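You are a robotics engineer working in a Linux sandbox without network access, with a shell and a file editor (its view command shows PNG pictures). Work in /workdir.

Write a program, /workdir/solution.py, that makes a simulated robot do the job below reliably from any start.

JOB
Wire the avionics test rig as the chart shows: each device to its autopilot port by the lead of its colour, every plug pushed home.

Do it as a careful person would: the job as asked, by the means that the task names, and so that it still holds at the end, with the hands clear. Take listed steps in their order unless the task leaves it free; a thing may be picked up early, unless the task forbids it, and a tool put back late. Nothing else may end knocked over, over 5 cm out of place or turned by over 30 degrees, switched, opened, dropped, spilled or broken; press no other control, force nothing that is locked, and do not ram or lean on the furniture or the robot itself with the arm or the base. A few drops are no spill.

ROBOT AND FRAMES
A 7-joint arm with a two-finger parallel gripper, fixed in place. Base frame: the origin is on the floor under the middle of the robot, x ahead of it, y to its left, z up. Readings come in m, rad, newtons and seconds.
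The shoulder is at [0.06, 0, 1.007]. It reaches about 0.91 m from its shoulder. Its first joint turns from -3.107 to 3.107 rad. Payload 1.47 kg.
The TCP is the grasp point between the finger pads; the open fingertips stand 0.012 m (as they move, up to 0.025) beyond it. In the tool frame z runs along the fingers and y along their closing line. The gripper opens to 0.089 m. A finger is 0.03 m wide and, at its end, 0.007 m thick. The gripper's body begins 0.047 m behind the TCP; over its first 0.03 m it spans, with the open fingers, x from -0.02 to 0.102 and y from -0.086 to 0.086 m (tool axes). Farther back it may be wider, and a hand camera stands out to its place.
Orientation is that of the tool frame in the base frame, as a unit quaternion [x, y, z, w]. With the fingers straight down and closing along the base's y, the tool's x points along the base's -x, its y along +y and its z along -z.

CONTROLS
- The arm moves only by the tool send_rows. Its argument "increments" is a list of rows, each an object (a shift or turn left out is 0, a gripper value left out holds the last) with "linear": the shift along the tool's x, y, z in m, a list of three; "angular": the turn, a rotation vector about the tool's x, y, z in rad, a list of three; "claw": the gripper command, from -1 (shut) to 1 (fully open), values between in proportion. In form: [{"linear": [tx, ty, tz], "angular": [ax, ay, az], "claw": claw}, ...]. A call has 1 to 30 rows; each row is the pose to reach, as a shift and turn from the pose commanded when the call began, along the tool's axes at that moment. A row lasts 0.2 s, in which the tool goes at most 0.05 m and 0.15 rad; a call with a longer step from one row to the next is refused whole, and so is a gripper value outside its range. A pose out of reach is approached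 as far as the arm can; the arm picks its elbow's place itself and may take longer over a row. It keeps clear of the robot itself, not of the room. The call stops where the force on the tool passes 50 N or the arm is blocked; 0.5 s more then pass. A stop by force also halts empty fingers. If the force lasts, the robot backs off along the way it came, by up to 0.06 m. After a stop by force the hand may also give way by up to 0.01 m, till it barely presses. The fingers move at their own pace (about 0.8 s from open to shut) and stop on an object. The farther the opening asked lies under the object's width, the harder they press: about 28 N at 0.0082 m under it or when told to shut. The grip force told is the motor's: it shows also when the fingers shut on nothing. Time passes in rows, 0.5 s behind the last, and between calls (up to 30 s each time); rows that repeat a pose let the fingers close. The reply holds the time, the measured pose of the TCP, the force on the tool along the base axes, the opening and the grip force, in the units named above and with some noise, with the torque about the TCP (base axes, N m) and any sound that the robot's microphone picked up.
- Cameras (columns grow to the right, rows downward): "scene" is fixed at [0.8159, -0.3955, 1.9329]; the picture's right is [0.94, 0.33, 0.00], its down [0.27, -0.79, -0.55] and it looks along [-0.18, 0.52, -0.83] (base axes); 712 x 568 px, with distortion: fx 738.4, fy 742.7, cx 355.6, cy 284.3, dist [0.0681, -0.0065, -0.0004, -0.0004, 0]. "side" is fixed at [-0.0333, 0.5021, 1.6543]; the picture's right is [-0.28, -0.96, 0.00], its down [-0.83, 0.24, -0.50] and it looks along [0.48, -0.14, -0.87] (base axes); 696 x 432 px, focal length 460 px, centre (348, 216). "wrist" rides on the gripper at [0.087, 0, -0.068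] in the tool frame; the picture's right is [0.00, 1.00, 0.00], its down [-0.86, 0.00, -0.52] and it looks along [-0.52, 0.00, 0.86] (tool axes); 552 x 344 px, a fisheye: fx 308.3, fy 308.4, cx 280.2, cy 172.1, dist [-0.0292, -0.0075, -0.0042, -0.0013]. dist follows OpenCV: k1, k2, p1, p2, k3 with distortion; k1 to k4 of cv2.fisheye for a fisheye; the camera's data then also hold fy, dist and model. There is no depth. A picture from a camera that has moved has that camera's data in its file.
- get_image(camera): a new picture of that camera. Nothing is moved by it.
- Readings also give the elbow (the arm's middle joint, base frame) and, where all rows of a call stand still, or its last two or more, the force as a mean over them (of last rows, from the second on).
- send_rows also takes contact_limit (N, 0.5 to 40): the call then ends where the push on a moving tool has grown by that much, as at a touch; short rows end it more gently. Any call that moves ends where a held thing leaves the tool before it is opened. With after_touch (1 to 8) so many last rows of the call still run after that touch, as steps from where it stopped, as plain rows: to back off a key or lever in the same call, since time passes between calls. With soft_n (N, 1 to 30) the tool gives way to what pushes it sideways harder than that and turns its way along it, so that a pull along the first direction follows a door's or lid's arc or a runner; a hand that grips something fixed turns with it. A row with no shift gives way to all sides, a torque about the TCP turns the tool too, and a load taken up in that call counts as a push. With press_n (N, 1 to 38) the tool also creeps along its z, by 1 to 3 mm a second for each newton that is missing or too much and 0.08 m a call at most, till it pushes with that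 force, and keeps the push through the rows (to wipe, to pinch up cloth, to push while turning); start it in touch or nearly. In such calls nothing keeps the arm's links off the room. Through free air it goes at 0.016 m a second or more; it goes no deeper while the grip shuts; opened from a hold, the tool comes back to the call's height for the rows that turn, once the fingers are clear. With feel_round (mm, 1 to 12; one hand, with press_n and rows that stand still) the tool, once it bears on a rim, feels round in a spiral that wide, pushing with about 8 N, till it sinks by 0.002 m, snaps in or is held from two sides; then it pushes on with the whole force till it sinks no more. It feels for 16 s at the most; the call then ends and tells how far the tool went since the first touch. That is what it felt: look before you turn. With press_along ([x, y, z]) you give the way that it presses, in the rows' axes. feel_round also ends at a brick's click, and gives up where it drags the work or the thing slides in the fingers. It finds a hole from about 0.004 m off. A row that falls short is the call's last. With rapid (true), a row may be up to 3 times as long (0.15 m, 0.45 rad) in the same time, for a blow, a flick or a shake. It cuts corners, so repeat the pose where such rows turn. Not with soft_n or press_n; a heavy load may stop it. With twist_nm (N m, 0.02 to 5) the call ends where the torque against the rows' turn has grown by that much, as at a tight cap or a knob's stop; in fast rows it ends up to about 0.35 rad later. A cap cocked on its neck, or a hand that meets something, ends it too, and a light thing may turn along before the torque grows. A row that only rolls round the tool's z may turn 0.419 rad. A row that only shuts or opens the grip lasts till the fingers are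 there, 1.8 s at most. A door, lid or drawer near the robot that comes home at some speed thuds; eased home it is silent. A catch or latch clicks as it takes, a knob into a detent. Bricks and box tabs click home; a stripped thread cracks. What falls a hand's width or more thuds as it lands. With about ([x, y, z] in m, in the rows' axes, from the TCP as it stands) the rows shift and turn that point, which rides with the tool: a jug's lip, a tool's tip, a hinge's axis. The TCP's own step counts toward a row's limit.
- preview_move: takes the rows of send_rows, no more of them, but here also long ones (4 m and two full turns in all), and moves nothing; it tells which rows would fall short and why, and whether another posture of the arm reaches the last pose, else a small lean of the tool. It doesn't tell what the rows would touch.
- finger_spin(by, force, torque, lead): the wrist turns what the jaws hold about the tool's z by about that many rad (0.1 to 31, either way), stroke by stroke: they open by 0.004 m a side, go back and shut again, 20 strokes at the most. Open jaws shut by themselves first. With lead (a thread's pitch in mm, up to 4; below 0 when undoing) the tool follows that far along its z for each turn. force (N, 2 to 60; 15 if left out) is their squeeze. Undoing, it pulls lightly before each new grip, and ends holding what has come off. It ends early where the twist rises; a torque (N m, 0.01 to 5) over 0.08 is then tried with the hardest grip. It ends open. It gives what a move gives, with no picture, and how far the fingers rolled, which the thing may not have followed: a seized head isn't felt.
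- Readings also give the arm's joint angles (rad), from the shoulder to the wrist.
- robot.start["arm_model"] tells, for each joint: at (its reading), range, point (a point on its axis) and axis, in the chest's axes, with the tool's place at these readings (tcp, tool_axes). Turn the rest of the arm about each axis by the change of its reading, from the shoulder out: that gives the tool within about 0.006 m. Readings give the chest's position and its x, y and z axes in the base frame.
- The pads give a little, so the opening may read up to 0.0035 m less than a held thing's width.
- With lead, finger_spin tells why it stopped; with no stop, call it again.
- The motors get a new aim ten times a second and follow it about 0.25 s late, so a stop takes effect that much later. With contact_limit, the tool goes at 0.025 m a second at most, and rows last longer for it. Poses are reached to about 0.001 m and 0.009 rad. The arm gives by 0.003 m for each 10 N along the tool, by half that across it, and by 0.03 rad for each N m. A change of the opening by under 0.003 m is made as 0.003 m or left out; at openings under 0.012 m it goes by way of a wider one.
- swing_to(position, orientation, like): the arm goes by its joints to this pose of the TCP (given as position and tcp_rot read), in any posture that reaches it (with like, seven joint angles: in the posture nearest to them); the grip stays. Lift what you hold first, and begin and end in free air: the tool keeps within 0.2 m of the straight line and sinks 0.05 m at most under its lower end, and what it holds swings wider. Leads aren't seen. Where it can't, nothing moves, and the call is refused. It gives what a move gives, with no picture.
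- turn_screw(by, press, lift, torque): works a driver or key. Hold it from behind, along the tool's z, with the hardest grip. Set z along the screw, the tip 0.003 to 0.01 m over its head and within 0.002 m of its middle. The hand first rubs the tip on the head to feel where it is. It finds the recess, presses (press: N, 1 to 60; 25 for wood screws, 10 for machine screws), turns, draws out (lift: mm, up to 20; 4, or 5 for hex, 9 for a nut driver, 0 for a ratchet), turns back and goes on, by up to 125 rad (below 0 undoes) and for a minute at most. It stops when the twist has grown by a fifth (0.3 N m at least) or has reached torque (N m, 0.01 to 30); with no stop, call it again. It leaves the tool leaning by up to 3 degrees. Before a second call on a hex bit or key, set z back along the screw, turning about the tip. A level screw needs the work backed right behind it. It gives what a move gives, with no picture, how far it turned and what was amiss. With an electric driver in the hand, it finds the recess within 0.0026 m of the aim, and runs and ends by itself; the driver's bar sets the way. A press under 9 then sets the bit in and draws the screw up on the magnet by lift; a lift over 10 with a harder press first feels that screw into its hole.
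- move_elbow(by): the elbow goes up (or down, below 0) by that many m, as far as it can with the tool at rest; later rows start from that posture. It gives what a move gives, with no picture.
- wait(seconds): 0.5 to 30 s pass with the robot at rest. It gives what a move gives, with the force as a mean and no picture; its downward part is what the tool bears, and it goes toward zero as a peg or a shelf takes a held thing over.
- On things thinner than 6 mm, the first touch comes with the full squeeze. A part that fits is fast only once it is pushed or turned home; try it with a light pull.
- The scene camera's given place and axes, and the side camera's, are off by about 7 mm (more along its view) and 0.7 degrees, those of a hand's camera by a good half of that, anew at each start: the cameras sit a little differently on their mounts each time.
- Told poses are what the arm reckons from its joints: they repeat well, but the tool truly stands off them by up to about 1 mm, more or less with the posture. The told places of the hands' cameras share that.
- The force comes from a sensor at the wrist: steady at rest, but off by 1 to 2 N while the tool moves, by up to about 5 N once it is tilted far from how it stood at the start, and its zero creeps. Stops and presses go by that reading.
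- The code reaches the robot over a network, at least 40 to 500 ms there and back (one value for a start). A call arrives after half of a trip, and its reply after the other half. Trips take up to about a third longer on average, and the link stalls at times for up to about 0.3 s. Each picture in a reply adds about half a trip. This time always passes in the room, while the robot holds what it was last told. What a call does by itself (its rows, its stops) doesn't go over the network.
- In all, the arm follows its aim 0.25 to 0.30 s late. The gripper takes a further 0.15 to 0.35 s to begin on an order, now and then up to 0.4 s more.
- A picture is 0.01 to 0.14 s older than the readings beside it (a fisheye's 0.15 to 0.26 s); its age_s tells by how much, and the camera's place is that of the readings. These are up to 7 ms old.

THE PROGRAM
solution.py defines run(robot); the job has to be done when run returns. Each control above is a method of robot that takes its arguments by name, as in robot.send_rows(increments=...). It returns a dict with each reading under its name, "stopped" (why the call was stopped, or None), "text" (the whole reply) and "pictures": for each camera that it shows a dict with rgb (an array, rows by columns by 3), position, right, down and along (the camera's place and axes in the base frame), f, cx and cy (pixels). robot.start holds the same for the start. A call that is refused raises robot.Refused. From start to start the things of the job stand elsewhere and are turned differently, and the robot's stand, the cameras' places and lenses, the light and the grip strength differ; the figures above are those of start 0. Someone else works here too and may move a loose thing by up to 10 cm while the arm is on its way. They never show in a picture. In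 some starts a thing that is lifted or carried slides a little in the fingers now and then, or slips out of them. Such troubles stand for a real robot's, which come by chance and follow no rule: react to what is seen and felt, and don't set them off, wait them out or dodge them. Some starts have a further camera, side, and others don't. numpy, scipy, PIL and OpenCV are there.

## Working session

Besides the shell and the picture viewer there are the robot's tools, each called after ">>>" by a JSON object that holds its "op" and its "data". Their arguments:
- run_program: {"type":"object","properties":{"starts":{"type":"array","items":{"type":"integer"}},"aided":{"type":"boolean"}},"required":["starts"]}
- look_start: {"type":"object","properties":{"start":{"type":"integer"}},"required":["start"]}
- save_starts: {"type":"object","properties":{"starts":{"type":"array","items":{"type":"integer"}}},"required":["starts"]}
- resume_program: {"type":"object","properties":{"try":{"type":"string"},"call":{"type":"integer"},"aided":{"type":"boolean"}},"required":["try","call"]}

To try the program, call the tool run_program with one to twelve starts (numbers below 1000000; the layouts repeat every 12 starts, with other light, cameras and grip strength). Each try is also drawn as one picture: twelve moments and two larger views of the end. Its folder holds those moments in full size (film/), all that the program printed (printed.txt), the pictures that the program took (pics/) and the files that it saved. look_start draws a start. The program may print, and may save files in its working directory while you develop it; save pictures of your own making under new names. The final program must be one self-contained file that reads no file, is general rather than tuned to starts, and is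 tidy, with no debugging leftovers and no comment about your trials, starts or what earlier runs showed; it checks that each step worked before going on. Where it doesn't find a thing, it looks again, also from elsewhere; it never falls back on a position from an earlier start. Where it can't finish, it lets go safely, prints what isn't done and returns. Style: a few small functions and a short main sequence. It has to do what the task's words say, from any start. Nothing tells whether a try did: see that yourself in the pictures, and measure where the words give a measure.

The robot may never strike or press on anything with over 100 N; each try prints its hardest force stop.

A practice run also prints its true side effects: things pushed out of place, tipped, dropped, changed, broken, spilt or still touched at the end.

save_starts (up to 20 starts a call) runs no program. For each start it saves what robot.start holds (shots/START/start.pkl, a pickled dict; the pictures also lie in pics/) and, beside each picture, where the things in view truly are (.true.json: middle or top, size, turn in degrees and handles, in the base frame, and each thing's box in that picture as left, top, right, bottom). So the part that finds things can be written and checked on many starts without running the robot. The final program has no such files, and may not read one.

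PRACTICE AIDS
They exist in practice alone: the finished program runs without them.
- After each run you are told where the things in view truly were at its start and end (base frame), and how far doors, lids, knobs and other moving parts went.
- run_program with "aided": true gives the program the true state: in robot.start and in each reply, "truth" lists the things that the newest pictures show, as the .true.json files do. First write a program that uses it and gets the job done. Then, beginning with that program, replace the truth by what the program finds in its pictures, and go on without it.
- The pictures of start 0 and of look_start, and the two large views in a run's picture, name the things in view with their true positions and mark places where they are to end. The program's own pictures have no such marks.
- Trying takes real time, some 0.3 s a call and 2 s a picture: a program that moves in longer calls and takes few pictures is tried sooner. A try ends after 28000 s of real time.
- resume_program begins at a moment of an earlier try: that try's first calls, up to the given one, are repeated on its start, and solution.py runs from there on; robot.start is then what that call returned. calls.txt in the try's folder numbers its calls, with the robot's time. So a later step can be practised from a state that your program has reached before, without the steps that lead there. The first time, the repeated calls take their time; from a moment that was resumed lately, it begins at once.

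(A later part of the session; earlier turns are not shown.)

```bash
cd /workdir; sed -n 420,990p solution.py | head -300
```

```text
    @property
    def pose(self):
        x, y, z = (spin(-self.frame[3]) @ Rotation.from_quat(self.reply["tcp_rot"]).as_matrix()).T
        place = spin(-self.frame[3]) @ (self.reply["position"] - self.frame[:3])
        return self.unwound(np.r_[place, np.arctan2(y[0], -y[1]), np.arctan2(x[2], -z[2])])

    def stretch(self, pose):
        """How far the wrist's centre would be from the shoulder; the arm gives 0.649 m."""
        position, turn = self.to_base(pose)
        along = turn.apply((0, 0, 1))
        arm = position - 0.247 * along - self.shoulder
        return np.hypot(arm @ along, np.linalg.norm(np.cross(arm, along)) - 0.076)

    def swing(self, *pose):
        """Goes to a pose in free air, with the elbow up."""
        position, turn = self.to_base(pose)
        bearing = self.bearing(pose)
        like = [bearing, 0.1, 0, 2.1, 0, 0.8, wrap(bearing - self.frame[3] - pose[3])]
        self.read(self.robot.swing_to(position=position.tolist(), orientation=turn.as_quat().tolist(), like=like))

    def go(self, *poses, opening=None, step=0.04, rest=0, **limits):
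        """Goes straight from pose to pose; tells whether a touch stopped it on the way."""
        path = [self.pose]
        for pose in map(self.unwound, poses):
            gap = pose - path[-1]
            count = int(max(np.linalg.norm(gap[:3]) / step, np.linalg.norm(gap[3:]) / 0.12)) + 1
            path += list(np.linspace(path[-1], pose, count + 1)[1:])
        path = [self.to_base(pose) for pose in path[1:] + path[-1:] * rest]
        claw = {} if opening is None else {"claw": 2 * opening / FULL_OPENING - 1}
        while path:
            part, back = path[:30], self.aim[1].inv()
            rows = [{"linear": back.apply(position - self.aim[0]).tolist(),
                     "angular": (back * turn).as_rotvec().tolist(), **claw} for position, turn in part]
            stopped = self.read(self.robot.send_rows(increments=rows, **limits), part[-1])
            if self.holding and self.opening < 0.01:
                raise Failed("the plug has slipped out of the fingers")
            if not stopped:
                path = path[30:]
            elif "left the tool" not in stopped:
                return True
            else:
                path = path[np.argmin([np.linalg.norm(position - self.aim[0]) for position, _ in part]):]
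        return False

    def jaws(self, opening):
        """Opens or shuts the fingers; gives the opening that they reach."""
        for _ in range(2):
            reply = self.robot.send_rows(increments=[{"claw": 2 * opening / FULL_OPENING - 1}])
            if not self.read(reply, self.aim):
                break
        self.holding = opening == 0 and self.opening > 0.01
        return self.opening

    def picture(self, camera="wrist"):
        """A picture, taken once the arm has come to rest."""
        self.read(self.robot.wait(seconds=0.5), self.aim)
        return self.robot.get_image(camera=camera)["pictures"][camera]

    def look(self):
        return View(self.picture(), self.frame, self.mount)


def finger_reach(tilt):
    """How far the fingers' ends stand ahead of the TCP, and under it."""
    return (FINGER_LENGTH * np.sin(tilt) + FINGER_HALF_WIDTH * np.cos(tilt),
            FINGER_LENGTH * np.cos(tilt) + FINGER_HALF_WIDTH * np.sin(tilt))


def carrying(grip, x, y, z, yaw):
    """The hand pose that puts the middle of the held plug at this place and yaw."""
    plug, turn = grip.plug, yaw - grip.plug.yaw
    place = (x, y, z) + spin(turn) @ (grip.pose[:3] - (plug.x, plug.y, PLUG_AXIS))
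    return np.r_[place, grip.pose[3] + turn, grip.pose[4]]


def carried(grip, pose):
    """Where the middle of the held plug is, and its yaw, at this hand pose."""
    yaw = grip.plug.yaw + pose[3] - grip.pose[3]
    return (*(pose - carrying(grip, 0, 0, 0, yaw))[:3], yaw)


# ---------------------------------------------------------------- the job

def find_rig(hand):
    """Goes to the places where the fixed cameras seem to show the rig, till the hand camera sees it there."""
    base, seen = np.array([0, 0, TABLE_HEIGHT, 0]), []
    guesses = [match_rig(picture, base, np.arange(-90, 91, 1.5) * DEG, (0.25, 1), (-0.8, 0.8), 0.003)
               for camera, picture in hand.robot.start["pictures"].items() if camera != "wrist"]
    for _, hand.frame in [guess for rank in zip(*guesses) for guess in rank][:8]:
        with suppress(hand.robot.Refused):
            hand.swing(-0.07, 0, 0.35, 0, LOOK_TILT)
        yaws = np.arange(-6, 6.1, 0.5) * DEG
        score, hand.frame = match_rig(hand.picture(), hand.frame, yaws, (-0.11, 0.15), (-0.48, 0.5), 0.002)[0]
        seen.append((score, hand.frame))
        if score > 0.62:
            break
    score, hand.frame = max(seen, key=lambda match: match[0])
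    if score < 0.45:
        raise Failed("the rig is not in sight")


def measure_rig(hand):
    """Measures the rig's place, and the hand camera's mount, from ever more different views; gives these views."""
    pictures, hand.mount, spread = [], np.zeros(6), np.r_[[0.01] * 4, [0.004] * 3, [0.007] * 3]
    for x, y, z, yaw, tilt in SIGHTINGS:
        hand.swing(x, y, z, yaw * DEG, tilt * DEG)
        pictures.append(hand.picture())
        hand.frame, hand.mount = fit_rig(pictures, hand.frame, hand.mount, spread, 0.007)
    return [View(picture, hand.frame, hand.mount) for picture in pictures]


def feel_table(hand, table):
    """Touches a free place on the table, to know its height as the fingers meet it."""
    x, y = table.free_place(Plug(None, 1, 0, 0, 0), -0.1, 0, 0)
    hand.go((x, y, FINGER_LENGTH + 0.07, 0, 0), opening=0)
    hand.go((x, y, FINGER_LENGTH + 0.015, 0, 0), step=0.02)
    if hand.go((x, y, FINGER_LENGTH - 0.008, 0, 0), step=0.002, contact_limit=3):
        hand.floor = np.clip(hand.pose[2] - FINGER_LENGTH, -0.004, 0.004)
    hand.go((x, y, 0.15, 0, 0))


def open_sockets(colour, seated):
    return sorted((socket for socket in CHART[colour] if socket not in seated), key=SOCKETS.get)


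def survey(hand):
    """Looks over the table from the middle, and from the sides if something is missing.

    Gives the view from the middle, with the loose plugs, and the sockets whose plugs may not be home: those
    that were not heard to snap, or all of them after a pop that no empty socket explains.
    """
    filled, plugs = set(), []
    for y in (0, 0.25, -0.25):
        hand.swing(-0.14, y, 0.3, 0, LOOK_TILT)
        if hand.opening < 0.08:
            hand.jaws(FULL_OPENING)
        view = hand.look()
        filled |= filled_sockets(view)
        seated = filled & hand.snapped
        table = Table(view, (-0.27, 0.06), (max(y - 0.49, -0.49), min(y + 0.49, 0.49)), seated)
        overview, plugs = table if y == 0 else overview, distinct(plugs + table.plugs)
        if seated == hand.snapped and all(sum(p.colour == colour and p.score > 0.95 for p in plugs)
                                          >= len(open_sockets(colour, seated)) for colour in CHART):
            break
    hand.snapped = set() if hand.pops > len(hand.snapped - seated) else set(seated)
    overview.seated, overview.plugs, hand.pops = seated, plugs, 0
    return overview, filled - hand.snapped


def span(colour):
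    return sorted(SOCKETS[socket] for socket in CHART[colour])


def traps(loop, colour, dragged=False):
    """Whether one lead's loop, which gives a little if dragged, could fence in a lead too short to go round it."""
    fence = np.clip(SOCKETS[CHART[colour][0]], *span(loop))
    out, back = (abs(fence - SOCKETS[end]) for end in CHART[colour])
    return out < 0.31 + 0.025 * dragged and out + back > 0.37


def fenced_in(plug, begun, colour):
    """Whether a loose plug's lead could no longer be finished once the lead of this colour is."""
    right, left = span(colour)
    depth = 0.26 - 0.45 * (left - right)
    return traps(colour, plug.colour, right < plug.y < left) and (begun or plug.x > -depth)


def step_aside(plug, sockets):
    """How far a loose plug has to go ahead, along y, so that no cord from these sockets will lie on it."""
    gaps = [SOCKETS[socket] - plug.y for socket in sockets if abs(SOCKETS[socket] - plug.y) < 0.045]
    return gaps[0] + np.copysign(0.065, plug.yaw) if gaps and plug.x > -0.085 else 0


def hidden_plugs(table, colour):
    """Where the loose plug of a begun lead has to be if it is not seen: beyond the far end of its cord."""
    for socket in table.seated.intersection(CHART[colour]):
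        cord = [(np.hypot(x, y - SOCKETS[socket]), x, y) for x, y in table.cord(colour) if -WORK_DEPTH < x < -0.01]
        for _, x, y in sorted(place for place in cord if place[0] < LEAD_LENGTH)[-1:]:
            side = np.sign(y - SOCKETS[socket])
            yield Plug(colour, x, y + 0.02 * side, side * np.pi / 2, 0)


def next_moves(table):
    """For each unfinished lead: the plug that draws it along, that plug's socket, and the other loose plug."""
    moves = []
    for colour in CHART:
        sockets = open_sockets(colour, table.seated)
        plugs = [p for p in table.plugs if p.colour == colour] or list(hidden_plugs(table, colour))
        ends = sorted(plugs[:len(sockets)], key=lambda p: p.y)
        if ends:
            first = 0 if np.mean([p.y for p in ends]) > np.mean([SOCKETS[s] for s in sockets]) else -1
            moves.append(Move(ends.pop(first), sockets[first], ends[0] if ends else None, 0))
    if not moves:
        raise Failed("no loose plug is in sight")
    return moves


def make_way(best, others, begun, setbacks):
    """The best move, or one that has to come before it.

    Plugs that crowd its plug, or lie under its sockets, step aside; a lead with an end out of sight is drawn forth.
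    """
    plug, tries = best.plug, len(setbacks[best.plug.colour])
    for move in others:
        aside, tried = step_aside(move.plug, CHART[plug.colour]), setbacks[move.plug.colour]
        if aside and plug.colour not in begun and tried[-2:].count(MADE_WAY) < 2 and len(tried) < 10:
            return move._replace(aside=aside)
        if apart(move.plug, plug) < 0.045 and tries > len(tried) + 1:
            return move._replace(aside=np.copysign(0.035, move.plug.y - plug.y))
    if best.other is None and plug.colour not in begun and tries < 3:
        return best._replace(aside=np.copysign(0.08, plug.yaw))
    return best


def choose(table, covers, setbacks):
    """The next move. A begun lead is finished first; then comes the one nearest to the rig that is under no loose
    lead and fences none in. The farther out a lead's device is, the harder it is to get the lead out of a fence."""
    moves = next_moves(table)
    begun = [colour for colour in CHART if len(open_sockets(colour, table.seated)) == 1]

    def cost(move):
        colour, tried = move.plug.colour, setbacks[move.plug.colour]
        fenced = sum(3 * max(map(abs, span(m.plug.colour))) for m in moves
                     if m is not move and fenced_in(m.plug, m.plug.colour in begun, colour))
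        covered = any(m.plug.colour in covers[colour] for m in moves)
        rank = 0.2 * fenced - 0.45 if colour in begun else fenced + covered + 0.3 * (move.other is None)
        just_shifted = any(isinstance(last, Way) for last in tried[-1:])
        trouble = max(len(tried) - tried.count(MADE_WAY) - 2, 0)
        return rank - 0.15 * just_shifted + 0.07 * trouble + abs(move.plug.x + 0.045)

    best = min(moves, key=cost)
    return make_way(best, [move for move in moves if move is not best], begun, setbacks)


def inspect(hand, plug, seated):
    """Looks at a plug from straight above; gives the table round it."""
    yaw = np.clip(plug.yaw, -120 * DEG, 120 * DEG)
    pose = np.r_[(plug.x, plug.y, 0.1) - 0.055 * heading(yaw), yaw, LOOK_TILT]
    try:
        hand.swing(*pose)
    except hand.robot.Refused:
        hand.go(pose + 0.1 * UP, pose)
    return Table(hand.look(), plug.x + np.array([-0.12, 0.12]), plug.y + np.array([-0.12, 0.12]), seated)


def plan_grasp(table, plug, tried):
    """The least crowded way to take a plug. Spans are in mm along and across the plug."""
    around = grid(np.arange(-50, 50) * CELL, np.arange(-50, 50) * CELL, 0) @ spin(plug.yaw).T + (plug.x, plug.y, 0)
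    tall, low, hanging, cords = table.clutter(plug, around)

    def area(things, back, front, middle, half_width):
        return things[50 + back:50 + front, 50 + middle - half_width:50 + middle + half_width].sum()

    def cost(way):
        if way.by_ends:
            crowd = area(tall, -44, 44, way.off, 17) + 0.3 * area(hanging, -27, 27, way.off, 17)
            crowd += area(cords, -27, 27, 0, 7)
            crowd += sum(area(low & (around[..., 0] < -0.006), *span, way.off, 17) for span in ((-26, -12), (12, 26)))
        else:
            back, front = way.off - 23, way.off + 11
            crowd = area(tall, back, front, 0, 40) + area(low, back, front, 0, 23)
            crowd += 0.3 * area(hanging, back - 7, front, 0, 22)
            held = (-14, 20) if way in PLUGGING_WAYS else (max(back, -14), min(front, 14))
            crowd += 0.05 * area(cords, back, front, 0, 20) + area(cords, *held, 0, 7)
        detour = 25 + 3 * len(tried) if way in SHIFTING_WAYS else 60 * (Caught in tried[-1:])
        detour += 150 * (OnSide in tried[-1:] and tried.count(OnSide) > 1 and not way.by_ends)
        return crowd + 0.4 * abs(way.off) + 30 * tried.count(way) + detour

    best = min(PLUGGING_WAYS + SHIFTING_WAYS, key=cost)
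    if cost(best) > 70 + 35 * len(tried):
        raise Buried(f"the {plug.colour} plug is hemmed in")
    return best


def grasp_pose(hand, plug, way, socket, least_tilt):
    """The hand's pose for a grasp. By its sides, a plug is taken with as little tilt as the reach allows."""
    if way.by_ends:
        across = plug.yaw + np.pi / 2
        place = (plug.x, plug.y, hand.floor + FINGER_LENGTH + 0.0102) + way.off / 1000 * heading(across)
        return np.r_[place, wrap(2 * across) / 2, 0]
    for tilt in np.arange(least_tilt, 36, 2) * DEG:
        front, under = finger_reach(tilt)
        height = hand.floor + under + np.clip(0.009 - 2 * FINGER_HALF_WIDTH * np.sin(tilt), 0.001, 0.0045)
        place = (plug.x, plug.y, height) + (HALF_LENGTH - 0.004 - front + way.off / 1000) * heading(plug.yaw)
        pose = np.r_[place, plug.yaw, tilt]
        seated = carrying(Grip(plug, pose), -HALF_LENGTH, SOCKETS[socket], HOLE_HEIGHT, 0)
        if max(hand.stretch(pose), hand.stretch(seated)) < REACH:
            break
    return pose


def pinch(hand, pose, opening):
    """Lowers the open fingers to a pose and shuts them there; gives the width of what they hold."""
    hand.go(pose + 0.055 * UP, opening=opening, rest=4)
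    hand.go(pose + 0.03 * UP)
    if hand.go(pose, step=0.005, contact_limit=3) and hand.pose[2] > pose[2] + 0.0035:
        raise Buried("something is in the fingers' way")
    return hand.jaws(0)
```

```bash
cd /workdir; sed -n 720,990p solution.py
```

```text
def take(hand, plug, pose, width, slack=0.0018):
    """Takes a plug of this width, and nothing else with it."""
    if pinch(hand, pose, width + 0.01) < 0.012:
        raise Failed(f"the fingers have missed the {plug.colour} plug")
    if hand.opening > width + slack:
        raise Caught(f"the fingers hold more than the {plug.colour} plug")
    return Grip(plug, np.r_[pose[:2], hand.pose[2], pose[3:]])


def let_go(hand):
    """Opens the fingers a little and lifts them clear; away from a socket, they feel for cords that hang on."""
    x, y, z, yaw, tilt = hand.pose
    above, at_socket = (x, y, max(z, 0.12), yaw, tilt), x > -0.04 and z > 0.045
    for opening, force in ((hand.opening + 0.008, 5), (hand.opening + 0.033, 5), (0, 8), (FULL_OPENING, 20)):
        hand.jaws(np.clip(opening, 0.02, FULL_OPENING))
        if at_socket or not hand.go(above, step=0.01, contact_limit=force):
            break
    hand.go(above, (min(x, -0.06), y, max(z, 0.15), yaw, tilt), step=0.025)


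def set_down(hand, grip, table, aside=0):
    """Lays the held plug on a free place near by, or so far aside along y."""
    x, y, z, yaw = carried(grip, hand.pose)
    goal, height = table.free_place(grip.plug, x, y + aside, yaw), max(z, 0.022)
    hand.go(carrying(grip, x, y, height, yaw), carrying(grip, *goal, height, yaw), step=0.005, contact_limit=6)
    x, y, _, _ = carried(grip, hand.pose)
    hand.go(carrying(grip, x, y, PLUG_AXIS, yaw), step=0.005, contact_limit=3)


def straighten(hand, grip, table):
    """Draws the held plug away from its lead's seated end till the cord is taut, to take hooks and kinks out."""
    plug, ends = grip.plug, CHART[grip.plug.colour]
    for socket in table.seated.intersection(ends):
        side = np.sign(np.mean([SOCKETS[end] for end in ends]) - SOCKETS[socket])
        yaw = side * np.arccos((np.clip(plug.x, -0.2, -0.08) + 0.03) / LEAD_LENGTH)
        x, y, z, turned = carried(grip, hand.pose)
        anchor = (-0.03, SOCKETS[socket], 0.04)
        slack, taut = (carrying(grip, *(anchor + length * heading(yaw)), yaw) for length in (0.28, 0.38))
        if not hand.go(carrying(grip, x, y, max(z, 0.04), turned), slack, step=0.01, contact_limit=5):
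            hand.go(taut, step=0.002, contact_limit=3)


def shift(hand, grip, way, aside, table):
    """Moves a plug that is crowded or in the way to a free place."""
    plug = grip.plug
    if way in SHIFTING_WAYS and not way.by_ends:
        drawn = (plug.x, plug.y, PLUG_AXIS + 0.002) + np.sign(way.off) * 0.025 * heading(plug.yaw)
        hand.go(carrying(grip, *drawn, plug.yaw), step=0.005, contact_limit=4)
    set_down(hand, grip, table, aside)


def roll_over(hand):
    """Rolls a plug that is held by its ends till it would tip over, and lowers it to the table."""
    above = hand.pose + 0.025 * UP
    rolled = np.r_[above[:3] - FINGER_LENGTH * heading(above[3]), above[3], 58 * DEG]
    hand.go(above, rolled, step=0.01)
    hand.go(rolled - 0.045 * UP, step=0.005, contact_limit=3)


def tug(hand, plug, table):
    """Draws a plug out into the open by a free stretch of its cord."""
    cord = table.cord(plug.colour)
    gaps = np.linalg.norm(cord - (plug.x, plug.y), axis=1)
    costs = table.crowding(plug, plug.yaw, 0.003)[table.cells(cord)] + 2000 * abs(gaps - 0.07)
    if costs.min(initial=np.inf) > 400:
        raise Failed(f"the {plug.colour} cord cannot be got at either")
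    stretch = cord[np.linalg.norm(cord - cord[costs.argmin()], axis=1) < 0.012]
    place = stretch.mean(0)
    dx, dy = np.linalg.svd(stretch - place)[2][0]
    pose = np.r_[place, hand.floor + FINGER_LENGTH, wrap(2 * np.arctan2(dy, dx)) / 2, 0]
    x, y = place + 0.06 * (place - (plug.x, plug.y)) / gaps[costs.argmin()]
    goal = np.r_[np.clip(x, -0.17, -0.11), y, pose[2:]]
    pinch(hand, pose, 0.02)
    hand.go(pose + 0.012 * UP, goal + 0.012 * UP, goal + 0.002 * UP, step=0.005, contact_limit=4)


def trail(other, goal, lane, beyond):
    """The way (x, y) of a lead's loose plug if the lead is drawn along a lane to its socket, and so far beyond."""
    side = np.sign(goal - other.y)

    def depth(drawn):
        return other.x + (1 - np.exp(-drawn / 0.43)) * (lane - 0.045 * (beyond < 0.05) - other.x)

    x = depth(max(abs(goal - other.y) + beyond - 0.33, 0))
    length = max(abs(goal - other.y) - min(np.sqrt(0.315 ** 2 - (x + 0.06) ** 2), LEAD_LENGTH - beyond), 0)
    drawn = np.r_[np.arange(0, length, 0.01), length]
    return np.c_[depth(drawn), other.y + side * drawn]


def plan_pull(hand, grip, socket, other, table):
    """The places (x, y, yaw) by way of which the held plug draws its lead.

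    A loose other plug is to drag nothing along, and to come to lie free and outside of any loop.
    """
    plug, goal = grip.plug, SOCKETS[socket]
    if other is None:
        return [(min(plug.x, -0.08), plug.y, plug.yaw), (-0.08, goal, plug.yaw / 2), (-0.06, goal, 0)]
    side, options = np.sign(goal - other.y), []
    crowding = table.crowding(other, -side * np.pi / 2, 0.011)
    loose = [table.maps[c] > 0.6 for c in CHART if c != plug.colour and open_sockets(c, table.seated)]
    snags = cv2.GaussianBlur(sum(loose, np.zeros(crowding.shape)), (0, 0), 6)
    fences = [SOCKETS[port] for loop, (_, port) in CHART.items() if port in table.seated and traps(loop, plug.colour)]
    for lane in np.arange(-0.205, -0.044, 0.01):
        for beyond in np.arange(0, 0.371 - side * goal, 0.03):
            far = goal + side * beyond
            if beyond and hand.stretch(carrying(grip, lane, far, CARRY_HEIGHT, side * np.pi / 2)) > REACH:
                break
            way = trail(other, goal, lane, beyond)
            x, y = way[-1]
            fenced = sum(side * (fence - y) > -0.02 for fence in fences) * np.clip((x + 0.19) / 0.05, 0, 1)
            cost = crowding[table.cells(way[-1])] + 250 * snags[table.cells(way)].sum() + 100 * fenced
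            detour = 600 * abs(lane - plug.x) + 150 * beyond
            options.append((cost + detour, lane, far, plug.yaw if beyond else plug.yaw / 2))
    _, lane, far, yaw = min(options)
    return [(lane, plug.y, plug.yaw), (lane, far, yaw), (min(lane, -0.06), goal, 0)]


def before(socket):
    """The place and yaw at which a held plug waits before its socket, in sight of the hand camera."""
    return -NOSE - 0.012, SOCKETS[socket], HOLE_HEIGHT + 0.015, 0


def carry(hand, grip, socket, places, force):
    """Draws the lead along the table, with no more than this force, and brings the held plug before its socket."""
    plug = grip.plug
    route = [(plug.x, plug.y, 0.025, plug.yaw), *((x, y, CARRY_HEIGHT, yaw) for x, y, yaw in places), before(socket)]
    if hand.go(*(carrying(grip, *place) for place in route), step=0.015, contact_limit=force):
        raise Caught(f"the {plug.colour} lead is caught")


def line_up(hand, grip, socket):
    """Looks at the held plug and the labels; gives the hand pose that has the plug level, its tip at the socket."""
    view, pose = hand.look(), hand.pose
    frame, _ = fit_rig([view.picture], hand.frame, hand.mount, np.r_[[0.002] * 3, [1e-6] * 7], 0.004)
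    mouth = spin(-frame[3]) @ (frame - hand.frame)[:3] * (1, 1, 0) + (0, SOCKETS[socket], HOLE_HEIGHT)
    middle, pitch = find_held_plug(view, grip.plug.colour, np.array(carried(grip, pose)[:3]))
    tip = middle + NOSE * np.array([np.cos(pitch), 0, np.sin(pitch)])
    for askew in np.sign(pitch) * np.arange(7) * DEG:
        touch = np.r_[mouth + Rotation.from_euler("y", pitch - askew).apply(pose[:3] - tip), 0, pose[4] - pitch + askew]
        home = touch + TIP_LENGTH * FORWARD
        fingers_clear = home[4] > -10 * DEG and home[0] + finger_reach(max(home[4], 0))[0] < 0.001
        if fingers_clear and hand.stretch(home) < REACH + 0.005:
            return touch
    raise (NoseUp if pitch > 6 * DEG else Failed)(f"the {grip.plug.colour} plug sits askew in the fingers")


def push(hand, touch):
    """Pushes the held plug on from where it touches, and harder if it has begun to go in; tells whether it snapped."""
    hand.sounds = ""
    for force in (24, 38):
        hand.go(touch + (0.02 + force / 2000) * FORWARD, step=0.002, contact_limit=force)
        if "snap" in hand.sounds or hand.pose[0] < touch[0] + 0.0025:
            break
    return "snap" in hand.sounds


def insert(hand, grip, socket):
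    """Pushes the held plug in till it snaps, trying round the measured place if it meets the socket's face."""
    for y, z in ((0, 0), (0, -1.5), (0, 1.5), (1.2, 0), (-1.2, 0)):
        touch = line_up(hand, grip, socket) + (0, y / 1000, z / 1000, 0, 0)
        hand.go(touch - 0.01 * FORWARD, touch - 0.005 * FORWARD, step=0.01, rest=1)
        if push(hand, touch):
            return hand.snapped.add(socket)
        hand.go(touch - 0.01 * FORWARD, carrying(grip, *before(socket)), step=0.005)
    raise Failed(f"the {grip.plug.colour} plug does not go into {socket}")


def press_home(hand, socket):
    """Takes hold of a plug that is seen at its socket and pushes it home; tells whether it was there."""
    plug = Plug(None, -HALF_LENGTH - 0.003, SOCKETS[socket], 0, 1)
    pose = grasp_pose(hand, plug, PLUGGING_WAYS[0], socket, 6) + (HOLE_HEIGHT - PLUG_AXIS) * UP
    with suppress(Failed, hand.robot.Refused):
        take(hand, plug, pose, 2 * HALF_WIDTH)
        push(hand, pose - 0.006 * FORWARD)
        hand.snapped.add(socket)
    let_go(hand)
    return socket in hand.snapped


def pick_up(hand, move, table, tried):
    """Takes a plug in the best way that is left; gives the grip and that way."""
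    plug = next((p for p in table.plugs if p.colour == move.plug.colour and apart(p, move.plug) < 0.035), None)
    if plug is None:
        raise Buried(f"the {move.plug.colour} plug is not seen where it was")
    way = plan_grasp(table, plug, tried)
    tried.append(way)
    pose = grasp_pose(hand, plug, way, move.socket, 16 if NoseUp in tried else 6)
    slack = 0.0018 if way.by_ends else min(0.0005 + 0.00015 * len(tried), 0.0018)
    return take(hand, plug, pose, 2 * (HALF_LENGTH if way.by_ends else HALF_WIDTH), slack), way


def make_move(hand, move, overview, tried):
    """Plugs a plug in, or only shifts it, and lets go.

    What is tried, and what goes wrong, is noted for the lead, so that the next move with it goes another way.
    """
    grip = None
    overview.plugs = [plug for plug in overview.plugs if plug is not move.plug]
    try:
        table = inspect(hand, move.plug, overview.seated)
        if tried[-3:].count(Buried) > 1 and TUGGED not in tried[-2:]:
            tried.append(TUGGED)
            tug(hand, move.plug, table)
            return
        grip, way = pick_up(hand, move, table, tried)
        if hand.opening < FLAT_WIDTH:
            raise OnSide(f"the {grip.plug.colour} plug lies on its side")
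        if way.by_ends and OnSide in tried[-2:]:
            roll_over(hand)
        elif way in SHIFTING_WAYS or move.aside:
            shift(hand, grip, way, move.aside, overview)
            tried[-1] = MADE_WAY if move.aside else way
        else:
            places = plan_pull(hand, grip, move.socket, move.other, overview)
            carry(hand, grip, move.socket, places, min(4 + len(tried), 9))
            insert(hand, grip, move.socket)
            tried.clear()
    except (Failed, hand.robot.Refused) as trouble:
        print(trouble)
        tried.append(type(trouble))
        if grip and hand.opening > 0.01:
            if isinstance(trouble, (Caught, OnSide)):
                straighten(hand, grip, overview)
            set_down(hand, grip, overview, move.aside)
    finally:
        let_go(hand)


def prepare(hand):
    """Finds and measures the rig, and feels for the table; tells which leads lie across which."""
    find_rig(hand)
    views = measure_rig(hand)
    feel_table(hand, survey(hand)[0])
    return find_covers([view for view in views if abs(view.place[1]) > 0.15])


def advance(hand, covers, setbacks):
    """Looks over the work and does the next step of it; tells whether none was left."""
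    overview, doubtful = survey(hand)
    if len(hand.snapped) == len(SOCKETS):
        return True
    if not any([press_home(hand, socket) for socket in sorted(doubtful)]):
        move = choose(overview, covers, setbacks)
        make_move(hand, move, overview, setbacks[move.plug.colour])
    return False


def repeat(tries, step, hand, *args):
    """Repeats a step till it gives a result, also after a failure."""
    for _ in range(tries):
        try:
            result = step(hand, *args)
            if result:
                return result
        except (Failed, hand.robot.Refused) as trouble:
            print(trouble)
    return None


def run(robot):
    hand = Hand(robot)
    covers = repeat(3, prepare, hand)
    if covers and repeat(50, advance, hand, covers, {colour: [] for colour in CHART}):
        print("All leads are plugged in.")
    else:
        print("Not plugged in:", ", ".join(socket for socket in SOCKETS if socket not in hand.snapped))
```

```bash
cd /workdir; python3 - <<'E'
import glob,re,cv2,numpy as np,os
ims=[]
for s in range(84,96):
    fs=sorted(glob.glob(f'runs/033_start{s}/pics/*wrist.png'),key=lambda f:int(os.path.basename(f).split('_')[0]))
    im=cv2.imread(fs[-1]); im=im[:200]
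    im=cv2.resize(im,None,fx=1.6,fy=1.6,interpolation=cv2.INTER_CUBIC)
    cv2.putText(im,str(s),(5,25),0,0.9,(0,0,255),2)
    ims.append(im)
for k in range(2):
    a=ims[6*k:6*k+6]
    cv2.imwrite(f'/tmp/end{k}.png',np.vstack([np.hstack(a[i:i+2]) for i in (0,2,4)]))
E
cat runs/033_start89/printed.txt
```

```text
the plug has slipped out of the fingers
the plug has slipped out of the fingers
the red plug is hemmed in
the orange plug is not seen where it was
the orange plug is not seen where it was
the orange plug is not seen where it was
the orange plug is not seen where it was
something is in the fingers' way
All leads are plugged in.
```

View /tmp/end0.png

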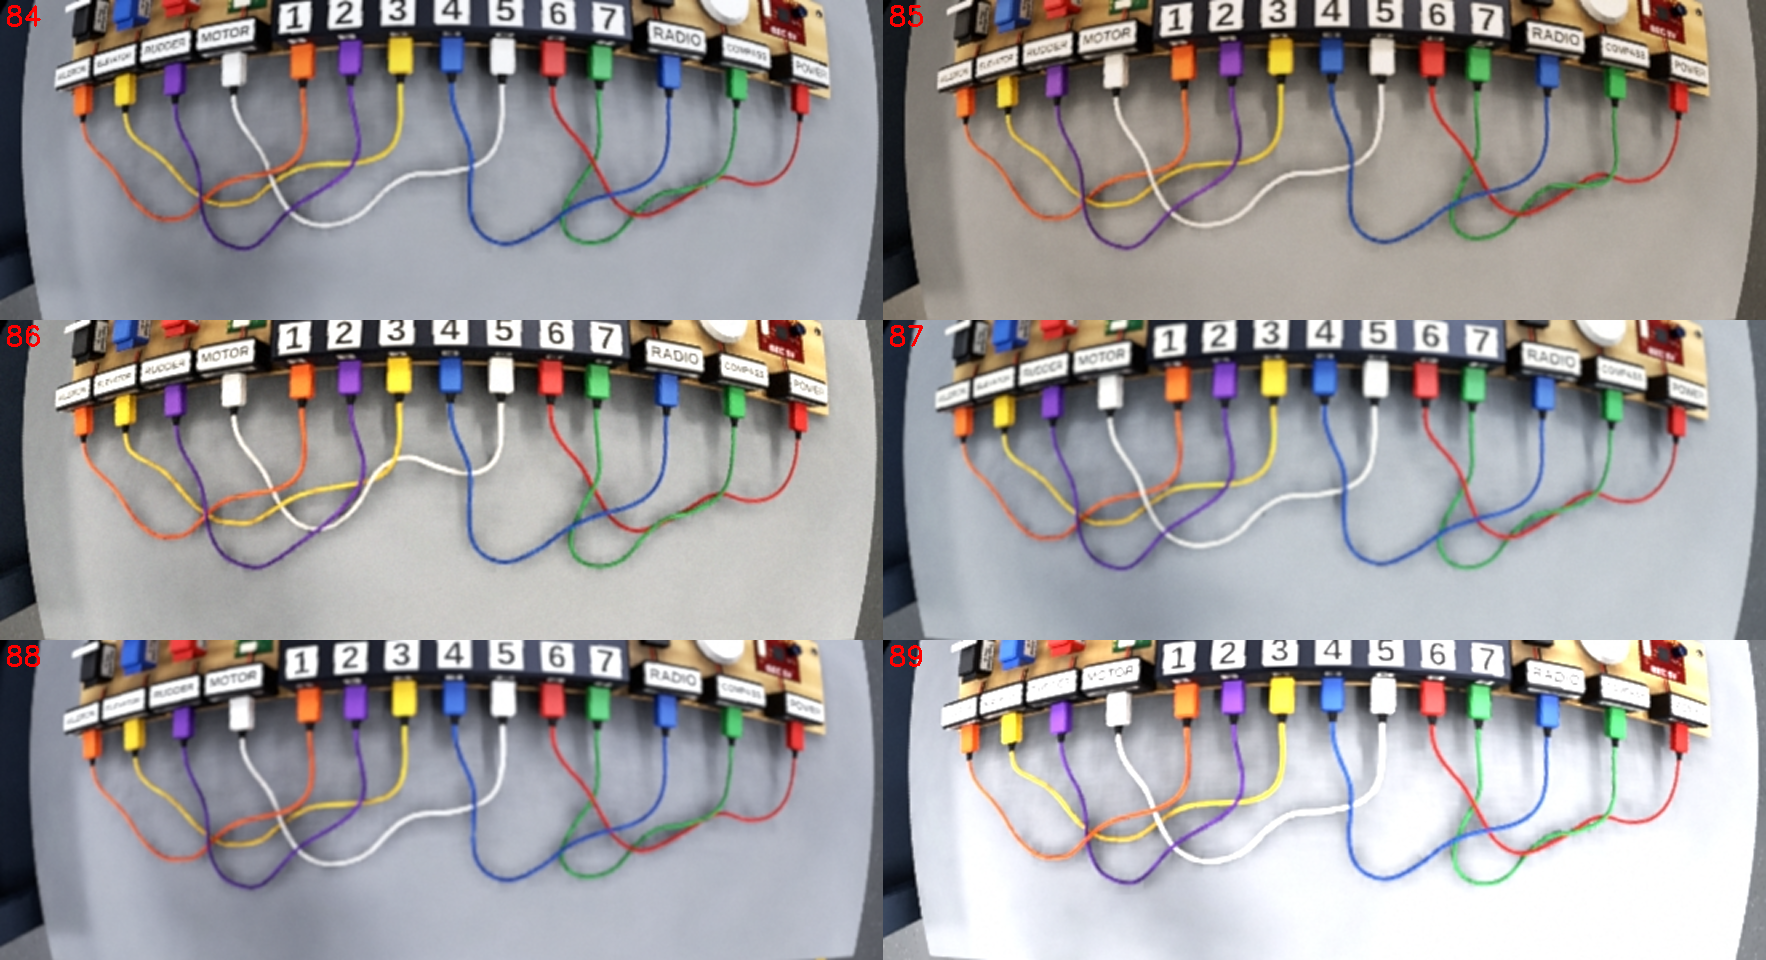

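View /tmp/end1.png

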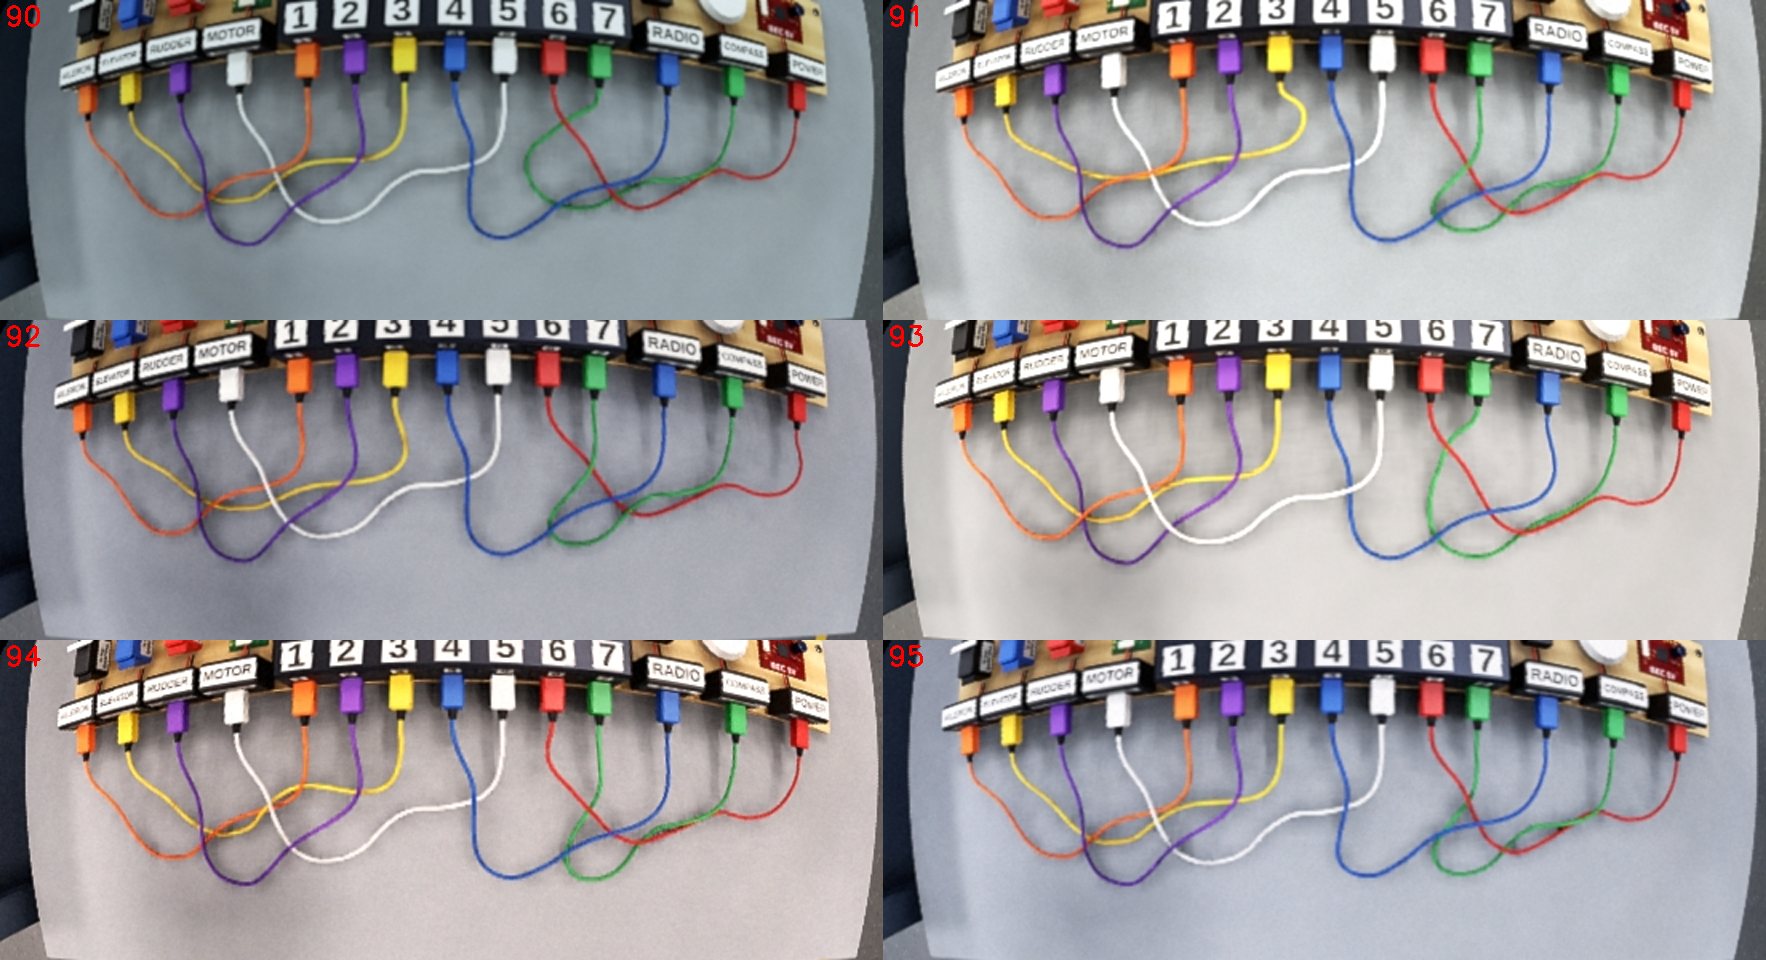

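```bash
cd /workdir; for s in $(seq 84 95); do echo "== $s"; sort runs/033_start$s/printed.txt | uniq -c; cmp runs/033_start$s/solution.py solution.py; done; python3 - <<'E'
import glob,os,cv2,numpy as np
ims=[]
for s in range(84,96):
    fs=sorted(glob.glob(f'runs/033_start{s}/pics/*wrist.png'),key=lambda f:int(os.path.basename(f).split('_')[0]))
    sc=sorted(glob.glob(f'runs/033_start{s}/pics/*scene.png'))
    im=cv2.imread(sc[0]) if sc else cv2.imread(fs[0])
    ims.append(im)
print([i.shape for i in ims])
E
python3 -c "
import cv2
im=cv2.imread('/workdir/start0/pics/000_scene.png'); cv2.imwrite('/tmp/chart0.png',cv2.resize(im,None,fx=2,fy=2,interpolation=cv2.INTER_CUBIC))"
```

```text
== 84
      1 All leads are plugged in.
== 85
      1 All leads are plugged in.
== 86
      1 All leads are plugged in.
== 87
      1 All leads are plugged in.
== 88
      1 All leads are plugged in.
== 89
      1 All leads are plugged in.
      1 something is in the fingers' way
      4 the orange plug is not seen where it was
      2 the plug has slipped out of the fingers
      1 the red plug is hemmed in
== 90
      1 All leads are plugged in.
== 91
      1 All leads are plugged in.
== 92
      1 All leads are plugged in.
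== 93
      1 All leads are plugged in.
== 94
      1 All leads are plugged in.
== 95
      1 All leads are plugged in.
[(568, 712, 3), (568, 712, 3), (568, 712, 3), (568, 712, 3), (568, 712, 3), (568, 712, 3), (568, 712, 3), (568, 712, 3), (568, 712, 3), (568, 712, 3), (568, 712, 3), (568, 712, 3)]
```

View /workdir/runs/033_start89/film.png

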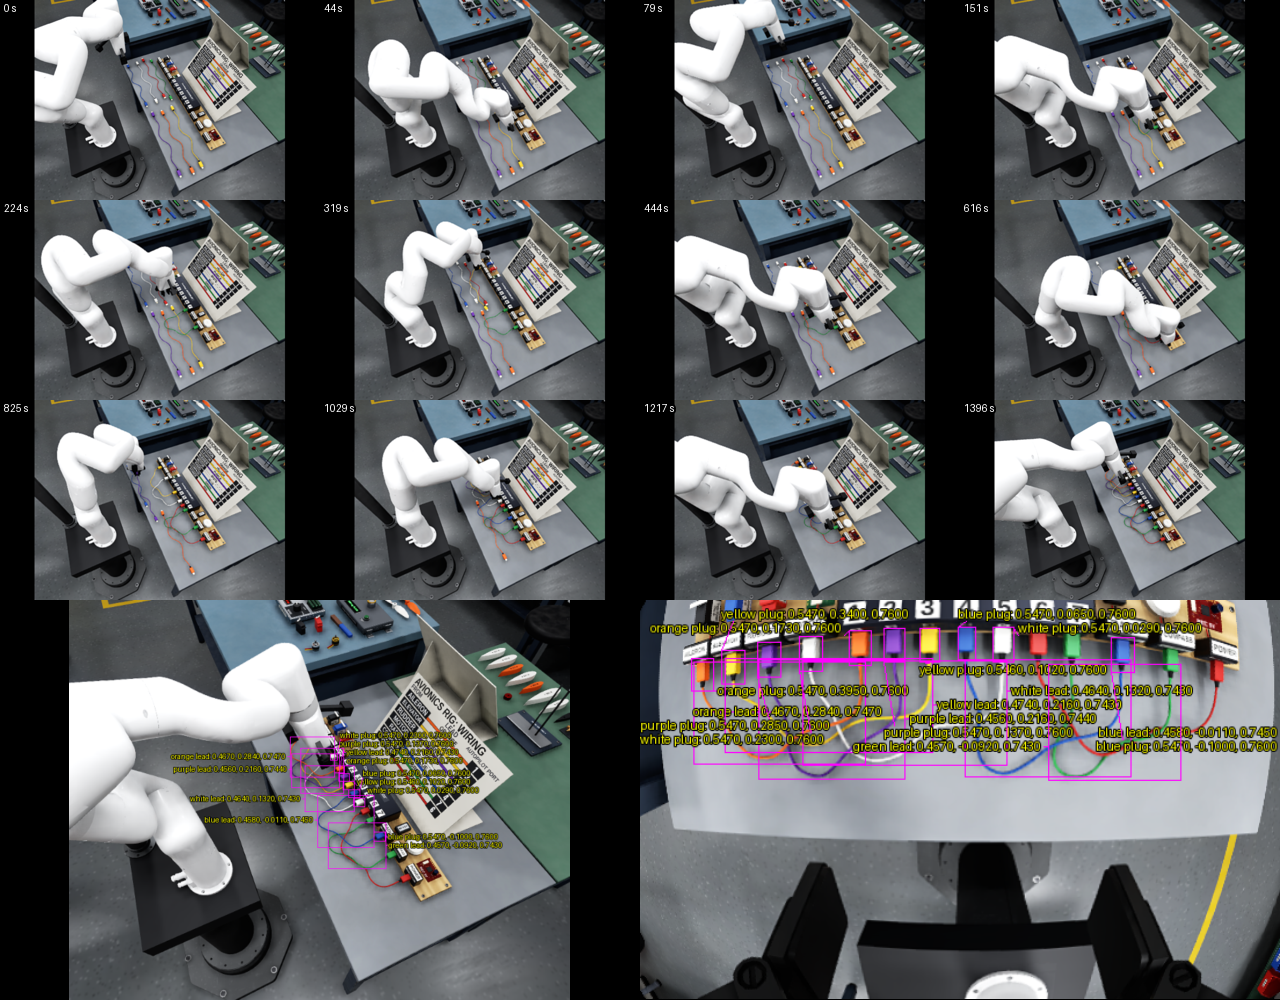

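```bash
cd /workdir; python3 - <<'E'
import glob,os,cv2,numpy as np
ims=[]
for s in range(84,96):
    sc=sorted(glob.glob(f'runs/033_start{s}/pics/*scene.png'))
    im=cv2.imread(sc[0]); cv2.putText(im,str(s),(5,30),0,1,(0,0,255),2)
    ims.append(im[:400])
for k in range(2):
    a=ims[6*k:6*k+6]
    cv2.imwrite(f'/tmp/ch{k}.png',np.vstack([np.hstack(a[i:i+3]) for i in (0,3)]))
E
```

```text
(no output)
```

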